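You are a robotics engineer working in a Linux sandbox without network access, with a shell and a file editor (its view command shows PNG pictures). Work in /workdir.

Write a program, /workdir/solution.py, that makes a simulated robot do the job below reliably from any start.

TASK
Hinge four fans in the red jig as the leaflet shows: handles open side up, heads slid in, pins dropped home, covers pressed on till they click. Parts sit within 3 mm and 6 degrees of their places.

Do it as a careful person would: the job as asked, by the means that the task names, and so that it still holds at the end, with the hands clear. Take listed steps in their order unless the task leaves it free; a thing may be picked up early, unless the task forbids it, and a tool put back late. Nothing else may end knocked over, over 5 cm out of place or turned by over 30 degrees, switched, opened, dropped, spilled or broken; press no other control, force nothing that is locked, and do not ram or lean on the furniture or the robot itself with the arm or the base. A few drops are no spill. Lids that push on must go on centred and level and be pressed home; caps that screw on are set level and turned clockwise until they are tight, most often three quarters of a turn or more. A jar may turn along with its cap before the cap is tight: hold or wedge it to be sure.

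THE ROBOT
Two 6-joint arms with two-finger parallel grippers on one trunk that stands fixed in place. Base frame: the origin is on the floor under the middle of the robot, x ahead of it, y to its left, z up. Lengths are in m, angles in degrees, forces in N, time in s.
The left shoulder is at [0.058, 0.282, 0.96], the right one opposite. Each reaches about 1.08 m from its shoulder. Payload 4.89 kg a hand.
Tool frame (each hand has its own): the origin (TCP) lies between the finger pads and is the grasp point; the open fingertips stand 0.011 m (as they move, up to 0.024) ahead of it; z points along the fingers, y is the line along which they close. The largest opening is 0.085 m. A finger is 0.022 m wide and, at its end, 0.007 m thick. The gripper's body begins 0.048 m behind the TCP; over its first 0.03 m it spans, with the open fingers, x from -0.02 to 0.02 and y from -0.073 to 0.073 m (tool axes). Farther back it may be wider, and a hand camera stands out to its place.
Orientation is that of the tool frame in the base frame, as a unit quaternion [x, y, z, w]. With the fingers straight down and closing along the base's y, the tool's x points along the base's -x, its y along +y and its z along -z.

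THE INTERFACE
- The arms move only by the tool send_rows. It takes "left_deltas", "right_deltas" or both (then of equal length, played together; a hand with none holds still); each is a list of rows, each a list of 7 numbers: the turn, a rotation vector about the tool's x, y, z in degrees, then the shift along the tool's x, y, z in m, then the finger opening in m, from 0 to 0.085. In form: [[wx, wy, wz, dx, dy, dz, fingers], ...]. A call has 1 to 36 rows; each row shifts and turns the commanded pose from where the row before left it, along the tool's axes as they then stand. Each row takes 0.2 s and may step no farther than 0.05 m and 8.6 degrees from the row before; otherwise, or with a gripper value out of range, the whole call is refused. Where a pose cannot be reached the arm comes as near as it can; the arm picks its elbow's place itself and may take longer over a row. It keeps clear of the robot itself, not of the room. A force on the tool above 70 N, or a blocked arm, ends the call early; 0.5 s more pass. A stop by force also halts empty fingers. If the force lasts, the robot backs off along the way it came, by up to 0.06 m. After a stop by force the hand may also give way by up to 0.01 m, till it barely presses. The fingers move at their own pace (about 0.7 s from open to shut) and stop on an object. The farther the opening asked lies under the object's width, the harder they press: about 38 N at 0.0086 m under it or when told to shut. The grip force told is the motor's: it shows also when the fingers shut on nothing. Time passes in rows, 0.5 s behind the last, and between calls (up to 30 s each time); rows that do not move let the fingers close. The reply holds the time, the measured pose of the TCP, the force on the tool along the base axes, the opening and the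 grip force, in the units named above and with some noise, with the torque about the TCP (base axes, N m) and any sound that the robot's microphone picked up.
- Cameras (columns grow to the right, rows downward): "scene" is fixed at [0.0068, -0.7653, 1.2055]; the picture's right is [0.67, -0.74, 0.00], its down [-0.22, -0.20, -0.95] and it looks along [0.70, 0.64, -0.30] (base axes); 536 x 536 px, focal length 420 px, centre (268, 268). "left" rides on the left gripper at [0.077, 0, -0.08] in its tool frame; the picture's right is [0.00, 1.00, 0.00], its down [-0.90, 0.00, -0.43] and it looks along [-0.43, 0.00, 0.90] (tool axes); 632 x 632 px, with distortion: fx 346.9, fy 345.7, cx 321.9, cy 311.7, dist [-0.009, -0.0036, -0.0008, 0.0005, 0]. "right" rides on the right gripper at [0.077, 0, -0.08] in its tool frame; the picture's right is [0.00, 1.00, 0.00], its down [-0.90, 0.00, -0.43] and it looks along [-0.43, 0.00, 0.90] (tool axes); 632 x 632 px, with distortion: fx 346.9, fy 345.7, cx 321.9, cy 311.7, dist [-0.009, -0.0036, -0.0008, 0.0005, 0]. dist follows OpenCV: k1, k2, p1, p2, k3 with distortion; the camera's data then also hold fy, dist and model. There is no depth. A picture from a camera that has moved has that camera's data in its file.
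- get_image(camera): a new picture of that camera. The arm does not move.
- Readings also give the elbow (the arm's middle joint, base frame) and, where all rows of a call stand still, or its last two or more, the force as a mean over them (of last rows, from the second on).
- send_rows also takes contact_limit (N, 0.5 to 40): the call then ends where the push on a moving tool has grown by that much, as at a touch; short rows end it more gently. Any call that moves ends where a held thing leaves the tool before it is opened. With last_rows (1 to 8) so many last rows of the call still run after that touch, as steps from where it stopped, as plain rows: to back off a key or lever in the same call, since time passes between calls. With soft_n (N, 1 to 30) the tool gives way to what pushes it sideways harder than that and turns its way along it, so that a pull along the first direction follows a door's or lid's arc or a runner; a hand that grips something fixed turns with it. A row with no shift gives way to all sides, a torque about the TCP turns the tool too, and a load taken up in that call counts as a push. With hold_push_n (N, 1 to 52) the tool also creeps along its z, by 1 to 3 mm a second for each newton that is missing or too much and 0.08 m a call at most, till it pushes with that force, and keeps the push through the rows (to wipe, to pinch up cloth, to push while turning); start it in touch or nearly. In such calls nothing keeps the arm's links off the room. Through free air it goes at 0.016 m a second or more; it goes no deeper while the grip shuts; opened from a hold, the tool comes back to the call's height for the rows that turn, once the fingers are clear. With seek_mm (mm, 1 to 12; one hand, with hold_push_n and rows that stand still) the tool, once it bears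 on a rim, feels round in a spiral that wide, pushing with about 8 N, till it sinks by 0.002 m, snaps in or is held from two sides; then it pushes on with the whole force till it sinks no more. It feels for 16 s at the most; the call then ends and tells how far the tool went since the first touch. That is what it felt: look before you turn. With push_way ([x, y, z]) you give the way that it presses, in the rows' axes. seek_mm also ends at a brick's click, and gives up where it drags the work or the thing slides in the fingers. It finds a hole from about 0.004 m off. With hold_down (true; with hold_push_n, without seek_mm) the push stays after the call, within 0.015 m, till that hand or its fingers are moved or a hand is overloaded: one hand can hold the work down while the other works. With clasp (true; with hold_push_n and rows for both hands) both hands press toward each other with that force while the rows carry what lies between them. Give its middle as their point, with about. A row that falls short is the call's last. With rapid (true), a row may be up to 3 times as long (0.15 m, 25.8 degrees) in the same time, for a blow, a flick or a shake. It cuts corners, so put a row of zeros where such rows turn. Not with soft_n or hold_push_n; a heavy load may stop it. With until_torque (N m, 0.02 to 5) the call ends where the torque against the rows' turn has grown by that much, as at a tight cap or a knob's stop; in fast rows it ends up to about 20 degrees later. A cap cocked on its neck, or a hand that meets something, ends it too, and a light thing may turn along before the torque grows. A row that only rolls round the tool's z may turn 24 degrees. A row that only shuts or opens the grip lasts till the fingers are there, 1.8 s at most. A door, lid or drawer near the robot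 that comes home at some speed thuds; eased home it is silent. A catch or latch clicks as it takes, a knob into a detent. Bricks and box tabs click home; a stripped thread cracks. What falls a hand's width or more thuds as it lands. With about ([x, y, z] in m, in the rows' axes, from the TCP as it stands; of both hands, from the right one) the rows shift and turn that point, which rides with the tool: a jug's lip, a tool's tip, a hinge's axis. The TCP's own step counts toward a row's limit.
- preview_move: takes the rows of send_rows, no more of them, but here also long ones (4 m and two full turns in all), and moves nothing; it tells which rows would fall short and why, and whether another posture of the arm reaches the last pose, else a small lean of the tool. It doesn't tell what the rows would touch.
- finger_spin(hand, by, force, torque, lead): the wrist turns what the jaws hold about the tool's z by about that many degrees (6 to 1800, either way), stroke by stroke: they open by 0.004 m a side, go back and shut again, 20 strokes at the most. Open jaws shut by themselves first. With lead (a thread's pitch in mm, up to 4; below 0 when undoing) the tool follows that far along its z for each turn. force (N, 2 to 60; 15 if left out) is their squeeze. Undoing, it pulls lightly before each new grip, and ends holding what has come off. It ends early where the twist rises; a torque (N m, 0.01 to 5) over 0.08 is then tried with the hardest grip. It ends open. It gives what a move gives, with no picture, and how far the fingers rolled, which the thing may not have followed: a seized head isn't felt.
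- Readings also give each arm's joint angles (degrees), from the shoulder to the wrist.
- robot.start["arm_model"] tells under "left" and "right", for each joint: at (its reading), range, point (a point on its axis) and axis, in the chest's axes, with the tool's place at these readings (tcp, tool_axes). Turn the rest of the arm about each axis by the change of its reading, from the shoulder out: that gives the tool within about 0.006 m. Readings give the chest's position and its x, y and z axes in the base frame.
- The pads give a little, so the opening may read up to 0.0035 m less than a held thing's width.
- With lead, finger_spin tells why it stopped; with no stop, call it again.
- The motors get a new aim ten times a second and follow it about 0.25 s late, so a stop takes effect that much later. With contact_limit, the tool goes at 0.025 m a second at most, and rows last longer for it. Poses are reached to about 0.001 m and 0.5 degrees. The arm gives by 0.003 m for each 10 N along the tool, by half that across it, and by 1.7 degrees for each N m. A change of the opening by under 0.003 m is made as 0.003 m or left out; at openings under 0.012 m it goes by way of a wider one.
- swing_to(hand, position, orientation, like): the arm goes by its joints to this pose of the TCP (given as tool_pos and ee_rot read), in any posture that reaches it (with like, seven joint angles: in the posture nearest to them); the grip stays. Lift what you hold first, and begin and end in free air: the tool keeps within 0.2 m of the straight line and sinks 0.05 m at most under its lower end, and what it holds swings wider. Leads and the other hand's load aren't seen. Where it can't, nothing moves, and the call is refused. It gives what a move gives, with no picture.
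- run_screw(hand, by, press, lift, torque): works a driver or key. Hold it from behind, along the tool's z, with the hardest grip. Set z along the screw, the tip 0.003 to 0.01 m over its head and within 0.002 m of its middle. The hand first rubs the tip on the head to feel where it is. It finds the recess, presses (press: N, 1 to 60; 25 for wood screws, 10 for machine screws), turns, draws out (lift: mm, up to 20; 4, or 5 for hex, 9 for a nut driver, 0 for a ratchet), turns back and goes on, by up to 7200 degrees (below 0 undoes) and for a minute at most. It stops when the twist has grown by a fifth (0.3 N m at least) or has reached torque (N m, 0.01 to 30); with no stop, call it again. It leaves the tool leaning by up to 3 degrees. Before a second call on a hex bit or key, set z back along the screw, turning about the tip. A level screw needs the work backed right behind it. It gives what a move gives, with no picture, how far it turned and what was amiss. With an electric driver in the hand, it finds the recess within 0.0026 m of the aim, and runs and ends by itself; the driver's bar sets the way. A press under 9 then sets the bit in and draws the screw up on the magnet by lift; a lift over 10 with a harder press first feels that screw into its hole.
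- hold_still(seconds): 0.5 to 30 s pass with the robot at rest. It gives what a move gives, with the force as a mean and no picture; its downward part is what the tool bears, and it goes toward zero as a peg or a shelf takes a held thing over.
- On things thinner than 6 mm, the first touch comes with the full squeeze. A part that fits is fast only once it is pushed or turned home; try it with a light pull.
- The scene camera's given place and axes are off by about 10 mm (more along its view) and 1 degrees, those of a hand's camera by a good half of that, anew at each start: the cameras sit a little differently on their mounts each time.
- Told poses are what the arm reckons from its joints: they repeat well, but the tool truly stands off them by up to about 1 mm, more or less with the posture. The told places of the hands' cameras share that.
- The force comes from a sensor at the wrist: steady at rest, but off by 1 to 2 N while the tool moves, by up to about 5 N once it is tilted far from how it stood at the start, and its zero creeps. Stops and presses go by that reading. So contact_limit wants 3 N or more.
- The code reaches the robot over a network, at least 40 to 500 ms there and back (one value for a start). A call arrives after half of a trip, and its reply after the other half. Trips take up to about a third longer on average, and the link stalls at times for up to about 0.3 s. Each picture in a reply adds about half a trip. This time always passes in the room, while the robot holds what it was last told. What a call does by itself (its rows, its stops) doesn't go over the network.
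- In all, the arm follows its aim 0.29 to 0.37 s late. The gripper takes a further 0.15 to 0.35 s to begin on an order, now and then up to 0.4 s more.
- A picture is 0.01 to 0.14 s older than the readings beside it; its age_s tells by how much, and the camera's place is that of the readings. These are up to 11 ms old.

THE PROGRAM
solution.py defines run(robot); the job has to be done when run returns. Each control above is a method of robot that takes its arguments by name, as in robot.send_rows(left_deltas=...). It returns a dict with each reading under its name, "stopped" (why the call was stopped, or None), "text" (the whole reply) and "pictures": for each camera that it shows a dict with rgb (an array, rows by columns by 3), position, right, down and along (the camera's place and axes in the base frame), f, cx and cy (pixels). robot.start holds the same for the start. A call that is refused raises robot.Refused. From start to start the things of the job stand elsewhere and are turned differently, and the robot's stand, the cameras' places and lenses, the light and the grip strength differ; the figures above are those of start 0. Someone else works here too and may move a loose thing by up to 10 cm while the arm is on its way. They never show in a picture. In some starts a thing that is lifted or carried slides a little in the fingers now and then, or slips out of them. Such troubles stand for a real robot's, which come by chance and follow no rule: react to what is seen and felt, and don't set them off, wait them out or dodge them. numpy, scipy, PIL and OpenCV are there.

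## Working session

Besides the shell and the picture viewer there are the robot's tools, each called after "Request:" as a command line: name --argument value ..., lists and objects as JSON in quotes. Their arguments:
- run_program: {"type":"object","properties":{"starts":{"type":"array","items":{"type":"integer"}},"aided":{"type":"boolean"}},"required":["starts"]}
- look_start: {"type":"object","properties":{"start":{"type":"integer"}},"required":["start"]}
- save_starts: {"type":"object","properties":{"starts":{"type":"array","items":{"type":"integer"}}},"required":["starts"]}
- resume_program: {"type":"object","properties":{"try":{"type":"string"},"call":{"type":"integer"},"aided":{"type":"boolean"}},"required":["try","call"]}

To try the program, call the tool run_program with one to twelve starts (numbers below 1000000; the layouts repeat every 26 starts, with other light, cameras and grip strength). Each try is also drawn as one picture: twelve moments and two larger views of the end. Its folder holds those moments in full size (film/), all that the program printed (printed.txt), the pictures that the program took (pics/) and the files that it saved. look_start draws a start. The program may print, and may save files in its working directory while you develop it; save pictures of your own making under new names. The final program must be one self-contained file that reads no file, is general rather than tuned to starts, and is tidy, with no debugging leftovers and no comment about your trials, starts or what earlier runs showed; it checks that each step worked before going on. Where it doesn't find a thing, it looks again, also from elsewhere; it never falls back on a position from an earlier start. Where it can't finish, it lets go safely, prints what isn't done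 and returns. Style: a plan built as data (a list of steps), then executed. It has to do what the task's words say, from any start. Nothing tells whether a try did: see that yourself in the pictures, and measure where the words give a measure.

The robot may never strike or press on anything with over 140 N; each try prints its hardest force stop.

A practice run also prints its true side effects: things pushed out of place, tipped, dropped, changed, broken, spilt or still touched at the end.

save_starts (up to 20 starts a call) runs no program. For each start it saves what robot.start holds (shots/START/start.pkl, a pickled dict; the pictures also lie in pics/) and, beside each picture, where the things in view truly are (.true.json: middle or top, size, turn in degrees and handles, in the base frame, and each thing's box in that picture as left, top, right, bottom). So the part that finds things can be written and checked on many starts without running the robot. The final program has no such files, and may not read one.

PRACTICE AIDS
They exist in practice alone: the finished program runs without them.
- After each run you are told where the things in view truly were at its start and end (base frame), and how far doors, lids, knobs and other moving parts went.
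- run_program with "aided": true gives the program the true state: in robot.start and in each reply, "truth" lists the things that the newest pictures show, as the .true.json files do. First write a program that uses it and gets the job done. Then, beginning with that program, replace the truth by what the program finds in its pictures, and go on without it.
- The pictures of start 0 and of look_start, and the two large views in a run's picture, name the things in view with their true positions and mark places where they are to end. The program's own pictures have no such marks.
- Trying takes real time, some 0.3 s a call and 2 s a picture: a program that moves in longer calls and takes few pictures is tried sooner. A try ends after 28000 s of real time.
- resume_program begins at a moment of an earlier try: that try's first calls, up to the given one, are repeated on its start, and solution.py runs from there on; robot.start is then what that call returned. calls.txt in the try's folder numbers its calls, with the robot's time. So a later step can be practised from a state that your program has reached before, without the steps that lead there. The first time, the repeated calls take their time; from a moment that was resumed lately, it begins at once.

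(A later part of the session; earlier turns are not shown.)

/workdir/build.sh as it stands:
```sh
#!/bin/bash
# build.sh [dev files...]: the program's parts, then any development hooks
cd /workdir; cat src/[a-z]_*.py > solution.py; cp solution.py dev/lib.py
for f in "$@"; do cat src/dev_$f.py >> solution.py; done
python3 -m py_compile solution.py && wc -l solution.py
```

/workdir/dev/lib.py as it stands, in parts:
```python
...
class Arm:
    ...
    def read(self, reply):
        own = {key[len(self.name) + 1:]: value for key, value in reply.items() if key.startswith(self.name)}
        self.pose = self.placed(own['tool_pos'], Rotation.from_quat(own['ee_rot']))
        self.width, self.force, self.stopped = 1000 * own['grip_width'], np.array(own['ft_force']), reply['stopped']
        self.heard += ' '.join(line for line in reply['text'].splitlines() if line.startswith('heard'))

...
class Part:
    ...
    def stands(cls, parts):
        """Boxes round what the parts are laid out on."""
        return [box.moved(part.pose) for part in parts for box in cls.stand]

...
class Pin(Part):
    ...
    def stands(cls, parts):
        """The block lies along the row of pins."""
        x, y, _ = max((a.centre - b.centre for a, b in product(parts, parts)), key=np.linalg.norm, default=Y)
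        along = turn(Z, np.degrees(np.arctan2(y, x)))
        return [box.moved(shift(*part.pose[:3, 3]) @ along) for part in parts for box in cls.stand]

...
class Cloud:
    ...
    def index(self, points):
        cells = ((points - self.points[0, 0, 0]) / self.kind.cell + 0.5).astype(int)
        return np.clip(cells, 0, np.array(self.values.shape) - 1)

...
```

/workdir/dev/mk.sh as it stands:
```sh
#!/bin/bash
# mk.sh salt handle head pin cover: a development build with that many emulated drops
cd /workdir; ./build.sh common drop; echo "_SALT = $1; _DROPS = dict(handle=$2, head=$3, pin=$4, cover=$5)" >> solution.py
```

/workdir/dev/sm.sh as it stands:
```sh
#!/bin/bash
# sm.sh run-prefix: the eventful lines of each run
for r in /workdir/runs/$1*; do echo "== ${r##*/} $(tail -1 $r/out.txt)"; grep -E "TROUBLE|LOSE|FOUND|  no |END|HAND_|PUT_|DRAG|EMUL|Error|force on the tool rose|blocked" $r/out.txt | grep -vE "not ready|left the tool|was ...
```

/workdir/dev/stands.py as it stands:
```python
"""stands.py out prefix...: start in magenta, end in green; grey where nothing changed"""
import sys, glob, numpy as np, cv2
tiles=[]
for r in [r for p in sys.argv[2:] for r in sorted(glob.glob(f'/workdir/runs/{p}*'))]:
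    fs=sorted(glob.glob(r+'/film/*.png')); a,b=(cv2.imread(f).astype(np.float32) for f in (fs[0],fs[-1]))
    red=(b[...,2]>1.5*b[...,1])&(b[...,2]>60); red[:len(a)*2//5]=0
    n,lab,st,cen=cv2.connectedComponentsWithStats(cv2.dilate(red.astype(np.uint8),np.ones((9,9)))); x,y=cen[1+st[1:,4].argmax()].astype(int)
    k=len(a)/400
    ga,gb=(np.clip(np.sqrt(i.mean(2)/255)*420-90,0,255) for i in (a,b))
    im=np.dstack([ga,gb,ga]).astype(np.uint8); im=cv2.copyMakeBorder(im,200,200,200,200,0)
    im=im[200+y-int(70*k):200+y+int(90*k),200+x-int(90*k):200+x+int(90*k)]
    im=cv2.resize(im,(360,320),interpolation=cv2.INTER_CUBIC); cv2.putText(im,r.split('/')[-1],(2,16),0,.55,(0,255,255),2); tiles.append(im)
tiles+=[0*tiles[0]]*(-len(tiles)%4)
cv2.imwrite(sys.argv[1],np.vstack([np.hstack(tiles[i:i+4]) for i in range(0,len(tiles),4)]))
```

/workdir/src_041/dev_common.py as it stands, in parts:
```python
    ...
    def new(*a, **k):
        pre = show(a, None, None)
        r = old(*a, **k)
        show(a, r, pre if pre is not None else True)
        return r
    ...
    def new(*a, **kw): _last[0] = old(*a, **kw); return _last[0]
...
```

```bash
cd /workdir; dev/sm.sh 043; for s in 86 61; do grep -E "^\[.*(survey head|see head)" runs/043_start$s/out.txt | cut -c1-120 | awk 'NR==1 || /-[2-5][0-9][0-9]\./' | head -8; done
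python3 - <<'E'
s=open('/workdir/dev/stands.py').read()
a=s.index('    red=('); b=s.index('    k=len(a)')
s=s[:a]+'''    new=((b.min(2)-a.min(2)>60)&(b.min(2)>140)).astype(np.float32); red=((a[...,2]>1.5*a[...,1])&(a[...,2]>50)).astype(np.float32)
    y,x=np.unravel_index((cv2.GaussianBlur(new,(0,0),25)*cv2.GaussianBlur(red,(0,0),25)).argmax(),new.shape)
'''+s[b:]
s=s.replace('int(70*k)','int(100*k)').replace('y+int(90*k)','y+int(130*k)').replace('int(90*k)','int(160*k)').replace('(360,320)','(400,288)')
open('/workdir/dev/stands.py','w').write(s)
E
python3 dev/stands.py dev/stands_043.png 043 041_start86 041_start93 036_start43 037_start61
```

```text
== 043_start43 [352 814] RESULT 32 of 32
== 043_start56 [375 898] RESULT 32 of 32
203 FOUND pin v58-62 [-115. -37. 15.] [-116.8 -37.2 37. -0. -0. 0. ]
== 043_start61 [400 847] RESULT 32 of 32
112 FOUND handle v35-39 [ 71. 318. 15.] [ 79.8 337.8 0.1 0.1 0.1 175.9]
218 FOUND head v62-66 [ 35. -276. 15.] [ -10.2 -288.1 32.7 -0.7 0. -5.2]
== 043_start86 [387 902] RESULT 32 of 32
168 FOUND head v51-55 [121. -51. 15.] [ 111.3 -66. 41.1 -106.3 4.7 17.1]
175 END ('meeting', (18.1)) [-20. 220. 165. -41.5 22.8 -72.5]
175 HAND_OVER
[22 46] STEP survey head
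[118 283]   see head v41 [  88.7 -276.4   32.3   -0.2    0.2    0.7] d [0.16 0.5  0.01 0.06 0.16 0.3 ] sc 0.93 91
[134 316]   see head v45 [ -36.3 -278.5   32.3   -0.2    0.1    0.7] d [0.02 0.49 0.23 0.11 0.22 0.31] sc 0.98 91
[149 348]   see head v49 [  90.1 -366.2   32.2    0.2    0.3    0.9] d [-0.19  0.17  0.16 -0.    0.01 -0.27] sc 0.94 85
[200 499]   see head v63 [ -35.  -368.2   32.2    0.3    0.1    0.8] d [-0.16  0.32  0.36  0.03 -0.16 -0.32] sc 0.96 92
[22 44] STEP survey head
[153 361]   see head v48 [  76.7 -253.9   32.7   -0.1    0.3   -3. ] d [ 0.26  0.34 -0.66  0.04 -0.07  0.29] sc 0.97 94
[169 392]   see head v52 [ -48.  -248.    32.4    0.     0.2   -3. ] d [ 0.02  0.04 -0.93  0.03 -0.53  0.12] sc 0.95 96
[184 421]   see head v56 [  72.8 -343.6   32.8    0.     0.2   -3. ] d [ 0.58  0.06 -0.31 -0.   -0.27 -0.07] sc 0.96 95
[199 448]   see head v60 [ -51.9 -337.8   32.7    0.1    0.3   -3. ] d [ 0.59 -0.31 -0.45  0.07 -0.97 -0.13] sc 0.96 85
[220 502]   see head v67 [  -9.5 -288.6   32.7   -0.5   -0.    -5.3] d [ 0.75 -0.43 -0.07  0.16 -0.02 -0.16] sc 0.92 87
```

View /workdir/dev/stands_043.png

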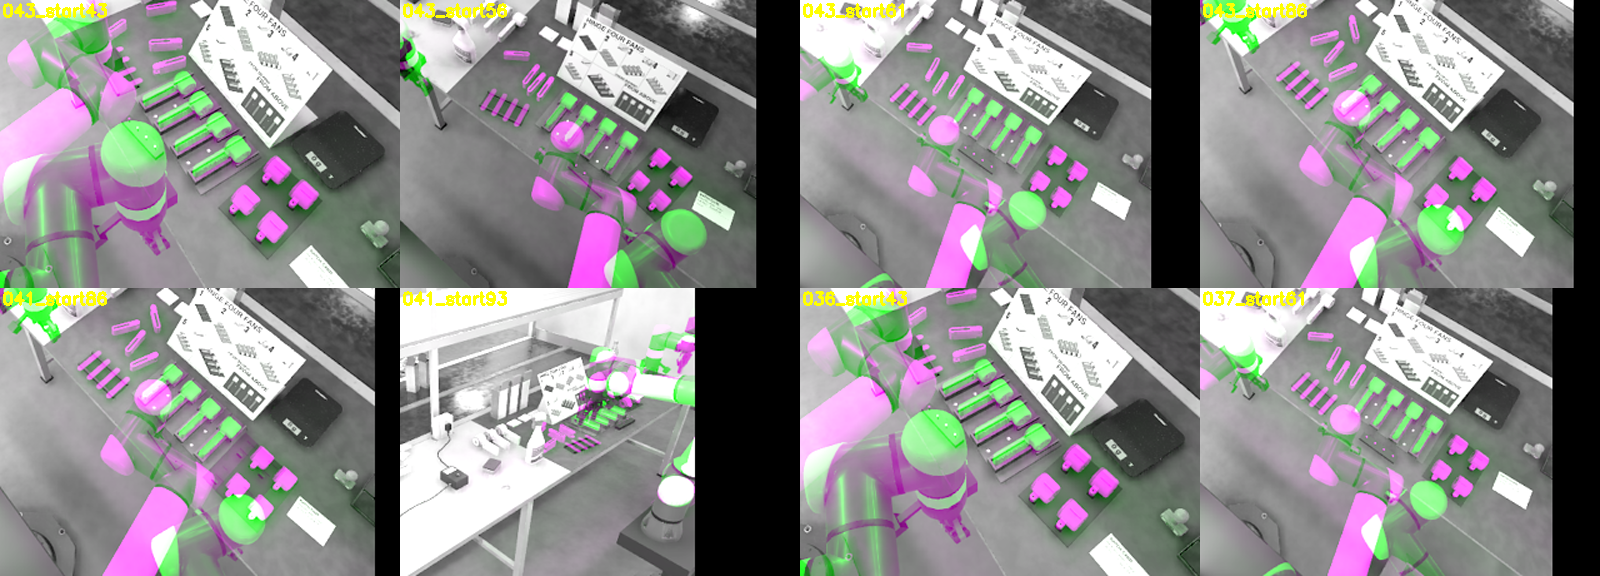

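```bash
cd /workdir; dev/mk.sh 7 0.25 0.7 0 0
```

```text
2296 solution.py
```

Request:
run_program --starts '[2,9,14,19,23,25]'

```text
start 2: the program ran to its end; ended at 1587 s after 606 calls; force stops 0; side effects: none; picture: runs/044_start2/film.png
truly, at the start (base frame, m): open fan handle middle [0.834, 0.192, 0.779], turned 82.0 degrees; loose fan head middle [0.797, -0.489, 0.792], turned 4.0 degrees; hinge pin middle [0.71, -0.187, 0.78], turned -91.0 degrees; open fan handle middle [0.907, 0.085, 0.779], turned 22.0 degrees; loose fan head middle [0.922, -0.48, 0.792], turned 4.0 degrees; hinge pin middle [0.709, -0.227, 0.78], turned -91.0 degrees; open fan handle middle [0.817, 0.009, 0.779], turned -179.0 degrees; loose fan head middle [0.804, -0.579, 0.792], turned 4.0 degrees; hinge pin middle [0.708, -0.267, 0.78], turned -91.0 degrees; open fan handle middle [1.037, 0.175, 0.779], turned -83.0 degrees; loose fan head middle [0.929, -0.569, 0.792], turned 4.0 degrees; hinge pin middle [0.707, -0.307, 0.78], turned -91.0 degrees; grey handle cover middle [0.746, 0.056, 0.774], turned 5.0 degrees; grey handle cover middle [0.741, 0.106, 0.774], turned 5.0 degrees; grey handle cover middle [0.737, 0.157, 0.774], turned 5.0 degrees; grey handle cover middle [0.732, 0.208, 0.774], turned 4.0 degrees
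truly, at the end (base frame, m): open fan handle middle [0.809, -0.175, 0.794], turned 0.0 degrees; loose fan head middle [0.886, -0.18, 0.794], turned 0.0 degrees; open fan handle middle [0.809, -0.265, 0.794], turned 0.0 degrees; loose fan head middle [0.886, -0.09, 0.794], turned 0.0 degrees; open fan handle middle [0.809, -0.355, 0.794], turned 0.0 degrees; loose fan head middle [0.886, -0.36, 0.794], turned 1.0 degrees; open fan handle middle [0.809, -0.086, 0.794], turned 0.0 degrees; loose fan head middle [0.886, -0.269, 0.794], turned 0.0 degrees; grey handle cover middle [0.809, -0.355, 0.814], turned 0.0 degrees; grey handle cover middle [0.809, -0.265, 0.814], turned 0.0 degrees; grey handle cover middle [0.809, -0.175, 0.814], turned 0.0 degrees; grey handle cover middle [0.809, -0.086, 0.814], turned 1.0 degrees; spray bottle middle [0.82, 0.4, 0.895], turned -90.0 degrees
truly, parts that move: kitchen scale tare button slides from 0 (shut) to 2 (open) mm: -0 at the start, -0 to -0 on the way, -0 at the end; spray bottle trigger turns from 0 (shut) to 20 (open) degrees: -0 at the start, -0 to -0 on the way, -0 at the end
Trouble at mount Handle -45.0: the right arm was held up: the held thing left the tool
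Trouble at mount Handle -45.0: the handle did not come up with the hand
Trouble at mount Handle 45.0: the left arm was held up: the held thing left the tool
Trouble at mount Handle 135.0: the handle did not come up with the hand
Trouble at mount Head 135.0: the right arm was held up: the held thing left the tool
Trouble at mount Head 45.0: the right arm was held up: the held thing left the tool
Trouble at mount Head -45.0: the right arm was held up: the held thing left the tool
Trouble at mount Head -135.0: the right arm was held up: the held thing left the tool

start 9: the program ran to its end; ended at 1444 s after 526 calls; force stops 0; side effects: none; picture: runs/044_start9/film.png
truly, at the start (base frame, m): open fan handle middle [0.888, -0.051, 0.779], turned 4.0 degrees; loose fan head middle [0.749, -0.517, 0.792], turned -3.0 degrees; hinge pin middle [0.69, -0.226, 0.78], turned -90.0 degrees; open fan handle middle [0.86, 0.011, 0.779], turned 5.0 degrees; loose fan head middle [0.874, -0.524, 0.792], turned -3.0 degrees; hinge pin middle [0.691, -0.266, 0.78], turned -90.0 degrees; open fan handle middle [0.893, 0.078, 0.779], turned -170.0 degrees; loose fan head middle [0.744, -0.607, 0.792], turned -3.0 degrees; hinge pin middle [0.691, -0.306, 0.78], turned -90.0 degrees; open fan handle middle [0.947, 0.19, 0.779], turned -58.0 degrees; loose fan head middle [0.869, -0.614, 0.792], turned -3.0 degrees; hinge pin middle [0.691, -0.346, 0.78], turned -90.0 degrees; grey handle cover middle [0.711, -0.024, 0.774], turned -4.0 degrees; grey handle cover middle [0.715, 0.027, 0.774], turned -4.0 degrees; grey handle cover middle [0.718, 0.078, 0.774], turned -4.0 degrees; grey handle cover middle [0.722, 0.129, 0.774], turned -5.0 degrees
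truly, at the end (base frame, m): open fan handle middle [0.809, -0.406, 0.794], turned 0.0 degrees; loose fan head middle [0.886, -0.23, 0.794], turned 0.0 degrees; open fan handle middle [0.808, -0.315, 0.794], turned 0.0 degrees; loose fan head middle [0.886, -0.139, 0.794], turned 0.0 degrees; open fan handle middle [0.809, -0.225, 0.794], turned 0.0 degrees; loose fan head middle [0.886, -0.41, 0.794], turned 0.0 degrees; open fan handle middle [0.809, -0.135, 0.794], turned 0.0 degrees; loose fan head middle [0.886, -0.32, 0.794], turned 0.0 degrees; grey handle cover middle [0.809, -0.406, 0.814], turned 0.0 degrees; grey handle cover middle [0.808, -0.315, 0.814], turned 0.0 degrees; grey handle cover middle [0.809, -0.225, 0.814], turned 0.0 degrees; grey handle cover middle [0.809, -0.135, 0.814], turned 0.0 degrees; pin block middle [0.691, -0.286, 0.769], turned -90.0 degrees; spray bottle middle [0.82, 0.35, 0.895], turned -90.0 degrees
truly, parts that move: kitchen scale tare button slides from 0 (shut) to 2 (open) mm: -0 at the start, -0 to -0 on the way, -0 at the end; spray bottle trigger turns from 0 (shut) to 20 (open) degrees: -0 at the start, -0 to -0 on the way, -0 at the end
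Trouble at mount Handle -135.0: the right arm was held up: the held thing left the tool
Trouble at mount Head 135.0: the right arm was held up: the held thing left the tool
Trouble at mount Head -45.0: the right arm was held up: the held thing left the tool
Trouble at mount Head -135.0: the right arm was held up: the held thing left the tool

start 14: the program ran to its end; ended at 1437 s after 543 calls; force stops 0; side effects: none; picture: runs/044_start14/film.png
truly, at the start (base frame, m): open fan handle middle [0.754, 0.353, 0.779], turned -29.0 degrees; loose fan head middle [0.804, -0.374, 0.792], turned -5.0 degrees; hinge pin middle [0.685, -0.068, 0.78], turned -91.0 degrees; open fan handle middle [0.898, 0.117, 0.779], turned -1.0 degrees; loose fan head middle [0.929, -0.385, 0.792], turned -5.0 degrees; hinge pin middle [0.684, -0.108, 0.78], turned -91.0 degrees; open fan handle middle [0.963, 0.192, 0.779], turned 179.0 degrees; loose fan head middle [0.797, -0.464, 0.792], turned -5.0 degrees; hinge pin middle [0.684, -0.148, 0.78], turned -91.0 degrees; open fan handle middle [1.052, 0.299, 0.779], turned -122.0 degrees; loose fan head middle [0.921, -0.475, 0.792], turned -5.0 degrees; hinge pin middle [0.683, -0.188, 0.78], turned -91.0 degrees; grey handle cover middle [0.755, 0.12, 0.774], turned 1.0 degrees; grey handle cover middle [0.754, 0.171, 0.774], turned 2.0 degrees; grey handle cover middle [0.753, 0.222, 0.774], turned 1.0 degrees; grey handle cover middle [0.752, 0.273, 0.774], turned 0.0 degrees
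truly, at the end (base frame, m): open fan handle middle [0.809, -0.165, 0.794], turned 0.0 degrees; loose fan head middle [0.886, 0.01, 0.794], turned -1.0 degrees; open fan handle middle [0.809, -0.255, 0.794], turned 0.0 degrees; loose fan head middle [0.886, -0.08, 0.794], turned 0.0 degrees; open fan handle middle [0.809, -0.075, 0.794], turned 0.0 degrees; loose fan head middle [0.886, -0.169, 0.794], turned 0.0 degrees; open fan handle middle [0.809, 0.015, 0.794], turned 0.0 degrees; loose fan head middle [0.886, -0.26, 0.794], turned 0.0 degrees; grey handle cover middle [0.809, -0.255, 0.814], turned 0.0 degrees; grey handle cover middle [0.809, -0.165, 0.814], turned 0.0 degrees; grey handle cover middle [0.809, -0.075, 0.814], turned 0.0 degrees; grey handle cover middle [0.809, 0.015, 0.814], turned 0.0 degrees; spray bottle middle [0.82, 0.5, 0.895], turned -90.0 degrees
truly, parts that move: kitchen scale tare button slides from 0 (shut) to 2 (open) mm: -0 at the start, -0 to -0 on the way, -0 at the end; spray bottle trigger turns from 0 (shut) to 20 (open) degrees: -0 at the start, -0 to -0 on the way, -0 at the end
Trouble at mount Handle -135.0: the handle is not to be seen in the fingers
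Trouble at mount Head 135.0: the right arm was held up: the held thing left the tool
Trouble at mount Head -45.0: the right arm was held up: the held thing left the tool
Trouble at mount Head -135.0: the head did not come up with the hand
Trouble at mount Head -135.0: the right arm was held up: the held thing left the tool

start 19: the program ran to its end; ended at 1330 s after 470 calls; force stops 0; side effects: none; picture: runs/044_start19/film.png
truly, at the start (base frame, m): open fan handle middle [0.851, 0.139, 0.779], turned 0.0 degrees; loose fan head middle [0.801, -0.378, 0.792], turned 6.0 degrees; hinge pin middle [0.685, -0.042, 0.78], turned -99.0 degrees; open fan handle middle [0.993, 0.161, 0.779], turned -8.0 degrees; loose fan head middle [0.925, -0.366, 0.792], turned 6.0 degrees; hinge pin middle [0.679, -0.081, 0.78], turned -99.0 degrees; open fan handle middle [0.878, 0.224, 0.779], turned -7.0 degrees; loose fan head middle [0.81, -0.468, 0.792], turned 6.0 degrees; hinge pin middle [0.674, -0.121, 0.78], turned -99.0 degrees; open fan handle middle [0.991, 0.313, 0.779], turned -175.0 degrees; loose fan head middle [0.934, -0.455, 0.792], turned 6.0 degrees; hinge pin middle [0.668, -0.16, 0.78], turned -99.0 degrees; grey handle cover middle [0.711, 0.129, 0.774], turned -1.0 degrees; grey handle cover middle [0.712, 0.18, 0.774], turned -1.0 degrees; grey handle cover middle [0.714, 0.231, 0.774], turned -1.0 degrees; grey handle cover middle [0.715, 0.282, 0.774], turned -2.0 degrees
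truly, at the end (base frame, m): open fan handle middle [0.809, -0.255, 0.794], turned 0.0 degrees; loose fan head middle [0.886, -0.079, 0.794], turned 0.0 degrees; open fan handle middle [0.808, -0.075, 0.794], turned 0.0 degrees; loose fan head middle [0.887, 0.011, 0.794], turned 0.0 degrees; open fan handle middle [0.809, -0.165, 0.794], turned 0.0 degrees; loose fan head middle [0.886, -0.259, 0.794], turned 0.0 degrees; open fan handle middle [0.809, 0.015, 0.794], turned 0.0 degrees; loose fan head middle [0.886, -0.169, 0.794], turned 0.0 degrees; grey handle cover middle [0.809, -0.255, 0.814], turned 1.0 degrees; grey handle cover middle [0.809, -0.165, 0.814], turned 1.0 degrees; grey handle cover middle [0.808, -0.075, 0.814], turned 0.0 degrees; grey handle cover middle [0.809, 0.015, 0.814], turned 1.0 degrees; spray bottle middle [0.82, 0.5, 0.895], turned -90.0 degrees
truly, parts that move: kitchen scale tare button slides from 0 (shut) to 2 (open) mm: -0 at the start, -0 to -0 on the way, -0 at the end; spray bottle trigger turns from 0 (shut) to 20 (open) degrees: -0 at the start, -0 to -0 on the way, -0 at the end; fan head turns from 0 (shut) to 80 (open) degrees: -0 at the start, -0 to -0 on the way, -0 at the end
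Trouble at mount Handle -135.0: the right arm was held up: the held thing left the tool
Trouble at mount Head 135.0: the right arm was held up: the held thing left the tool
Trouble at mount Head 45.0: the right arm was held up: the held thing left the tool
Trouble at mount Head -135.0: the right arm was held up: the held thing left the tool

start 23: the program ran to its end; ended at 1229 s after 481 calls; force stops 0; side effects: none; picture: runs/044_start23/film.png
truly, at the start (base frame, m): open fan handle middle [0.865, 0.013, 0.779], turned -21.0 degrees; loose fan head middle [0.699, -0.488, 0.792], turned -7.0 degrees; hinge pin middle [0.632, -0.072, 0.78], turned -80.0 degrees; open fan handle middle [0.784, 0.196, 0.779], turned -102.0 degrees; loose fan head middle [0.823, -0.504, 0.792], turned -7.0 degrees; hinge pin middle [0.64, -0.111, 0.78], turned -80.0 degrees; open fan handle middle [0.904, 0.113, 0.779], turned 4.0 degrees; loose fan head middle [0.688, -0.578, 0.792], turned -7.0 degrees; hinge pin middle [0.647, -0.151, 0.78], turned -80.0 degrees; open fan handle middle [0.994, 0.243, 0.779], turned -73.0 degrees; loose fan head middle [0.812, -0.593, 0.792], turned -7.0 degrees; hinge pin middle [0.654, -0.19, 0.78], turned -80.0 degrees; grey handle cover middle [0.673, 0.039, 0.774], turned 2.0 degrees; grey handle cover middle [0.672, 0.09, 0.774], turned 2.0 degrees; grey handle cover middle [0.67, 0.141, 0.774], turned 2.0 degrees; grey handle cover middle [0.669, 0.192, 0.774], turned 1.0 degrees
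truly, at the end (base frame, m): open fan handle middle [0.759, -0.355, 0.794], turned 0.0 degrees; loose fan head middle [0.836, -0.179, 0.794], turned -1.0 degrees; open fan handle middle [0.759, -0.265, 0.794], turned 0.0 degrees; loose fan head middle [0.836, -0.09, 0.794], turned 0.0 degrees; open fan handle middle [0.759, -0.175, 0.794], turned 0.0 degrees; loose fan head middle [0.836, -0.36, 0.794], turned 0.0 degrees; open fan handle middle [0.759, -0.085, 0.794], turned 0.0 degrees; loose fan head middle [0.836, -0.27, 0.794], turned -1.0 degrees; grey handle cover middle [0.759, -0.355, 0.814], turned 0.0 degrees; grey handle cover middle [0.759, -0.265, 0.814], turned 1.0 degrees; grey handle cover middle [0.759, -0.175, 0.814], turned 0.0 degrees; grey handle cover middle [0.759, -0.085, 0.814], turned 0.0 degrees; spray bottle middle [0.77, 0.4, 0.895], turned -90.0 degrees
truly, parts that move: spray bottle trigger turns from 0 (shut) to 20 (open) degrees: -0 at the start, -0 to -0 on the way, -0 at the end; kitchen scale tare button slides from 0 (shut) to 2 (open) mm: -0 at the start, -0 to -0 on the way, -0 at the end
Trouble at mount Handle -45.0: the handle is not where it was
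Trouble at mount Head 135.0: the right arm was held up: the held thing left the tool
Trouble at mount Head 45.0: the right arm was held up: the held thing left the tool
Trouble at mount Head -135.0: the right arm was held up: the held thing left the tool

start 25: the program ran to its end; ended at 1743 s after 625 calls; force stops 0; side effects: none; picture: runs/044_start25/film.png
truly, at the start (base frame, m): open fan handle middle [0.937, 0.298, 0.779], turned -68.0 degrees; loose fan head middle [0.707, -0.363, 0.792], turned -8.0 degrees; hinge pin middle [0.643, -0.075, 0.78], turned -88.0 degrees; open fan handle middle [0.839, 0.164, 0.779], turned 2.0 degrees; loose fan head middle [0.831, -0.381, 0.792], turned -8.0 degrees; hinge pin middle [0.645, -0.115, 0.78], turned -88.0 degrees; open fan handle middle [0.838, 0.21, 0.779], turned 2.0 degrees; loose fan head middle [0.695, -0.452, 0.792], turned -8.0 degrees; hinge pin middle [0.646, -0.155, 0.78], turned -88.0 degrees; open fan handle middle [0.825, 0.336, 0.779], turned 56.0 degrees; loose fan head middle [0.818, -0.47, 0.792], turned -8.0 degrees; hinge pin middle [0.648, -0.195, 0.78], turned -88.0 degrees; grey handle cover middle [0.684, 0.135, 0.774], turned -9.0 degrees; grey handle cover middle [0.692, 0.185, 0.774], turned -9.0 degrees; grey handle cover middle [0.7, 0.236, 0.774], turned -9.0 degrees; grey handle cover middle [0.708, 0.286, 0.774], turned -10.0 degrees
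truly, at the end (base frame, m): open fan handle middle [0.759, 0.015, 0.794], turned 0.0 degrees; loose fan head middle [0.836, -0.08, 0.794], turned 0.0 degrees; open fan handle middle [0.759, -0.256, 0.794], turned 0.0 degrees; loose fan head middle [0.836, 0.011, 0.794], turned 0.0 degrees; open fan handle middle [0.759, -0.165, 0.794], turned 0.0 degrees; loose fan head middle [0.836, -0.26, 0.794], turned 0.0 degrees; open fan handle middle [0.759, -0.075, 0.794], turned 0.0 degrees; loose fan head middle [0.836, -0.169, 0.794], turned 0.0 degrees; grey handle cover middle [0.759, -0.256, 0.814], turned 0.0 degrees; grey handle cover middle [0.759, -0.165, 0.814], turned 0.0 degrees; grey handle cover middle [0.759, -0.075, 0.814], turned 0.0 degrees; grey handle cover middle [0.759, 0.015, 0.814], turned 1.0 degrees; spray bottle middle [0.77, 0.5, 0.895], turned -90.0 degrees
truly, parts that move: spray bottle trigger turns from 0 (shut) to 20 (open) degrees: -0 at the start, -0 to -0 on the way, -0 at the end; kitchen scale tare button slides from 0 (shut) to 2 (open) mm: -0 at the start, -0 to -0 on the way, -0 at the end; carton flap turns from 0 (shut) to 150 (open) degrees: 100 at the start, 100 to 100 on the way, 100 at the end
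Trouble at mount Handle -135.0: the handle did not come up with the hand
Trouble at mount Handle -135.0: the right arm was held up: stopped in row 15 (right hand): the held thing left the tool; the commanded pose is now the measured one
Trouble at mount Head 135.0: the right arm was held up: the held thing left the tool
Trouble at mount Head 45.0: the right arm was held up: the held thing left the tool
Trouble at mount Head -45.0: the head did not come up with the hand
Trouble at mount Head -45.0: the right arm was held up: the held thing left the tool
Trouble at mount Head -135.0: the right arm was held up: the held thing left the tool
Trouble at mount Head -135.0: the head did not come up with the hand
```

```bash
cd /workdir; ./build.sh; cat src/[a-z]_*.py | cmp - solution.py && echo clean; grep -cE "open\(|pickle|EMUL|_DROPS|truth" solution.py; awk 'length>120' solution.py | wc -l; diff dev/solution_041.py solution.py | grep '^>' ; rm -rf src_045; cp -r src src_045; for r in runs/044_*; do echo "${r##*/} $(tail -1 $r/out.txt) drops $(grep -c EMULATED $r/out.txt) thuds $(grep -ci thud $r/out.txt)"; done; python3 dev/stands.py dev/stands_044.png 044
```

```text
2165 solution.py
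clean
0
0
>     headroom                  how much higher it goes over a stand: should it slip, it must not drag the stand along
>     stand, perches, spins, most_drop, creep, headroom = (), (), (0,), 0.0, (3.0, 5.0), 0.0
>     supply, height, headroom = (80, 370, 230, 200), 0.0, 14.0
>     supply, height, headroom = (20, -320, 170, 150), 32.0, 26.0
>         self.fixed, self.stands, self.parts, self.done = [], [], [], set()
>         above = [box.moved(shift(z=arm.load.headroom)) for box in self.stands if arm.load is not None]
>         return self.fixed + self.part_boxes(but=arm.load) + others + above
>         self.fixed, self.stands = self.fixed + kind.stands(found), self.stands + kind.stands(found)
044_start14 [543 1437] RESULT 32 of 32 drops 3 thuds 0
044_start19 [470 1330] RESULT 32 of 32 drops 4 thuds 0
044_start2 [606 1587] RESULT 32 of 32 drops 7 thuds 0
044_start23 [481 1229] RESULT 32 of 32 drops 3 thuds 0
044_start25 [625 1743] RESULT 32 of 32 drops 4 thuds 0
044_start9 [526 1444] RESULT 32 of 32 drops 4 thuds 0
```

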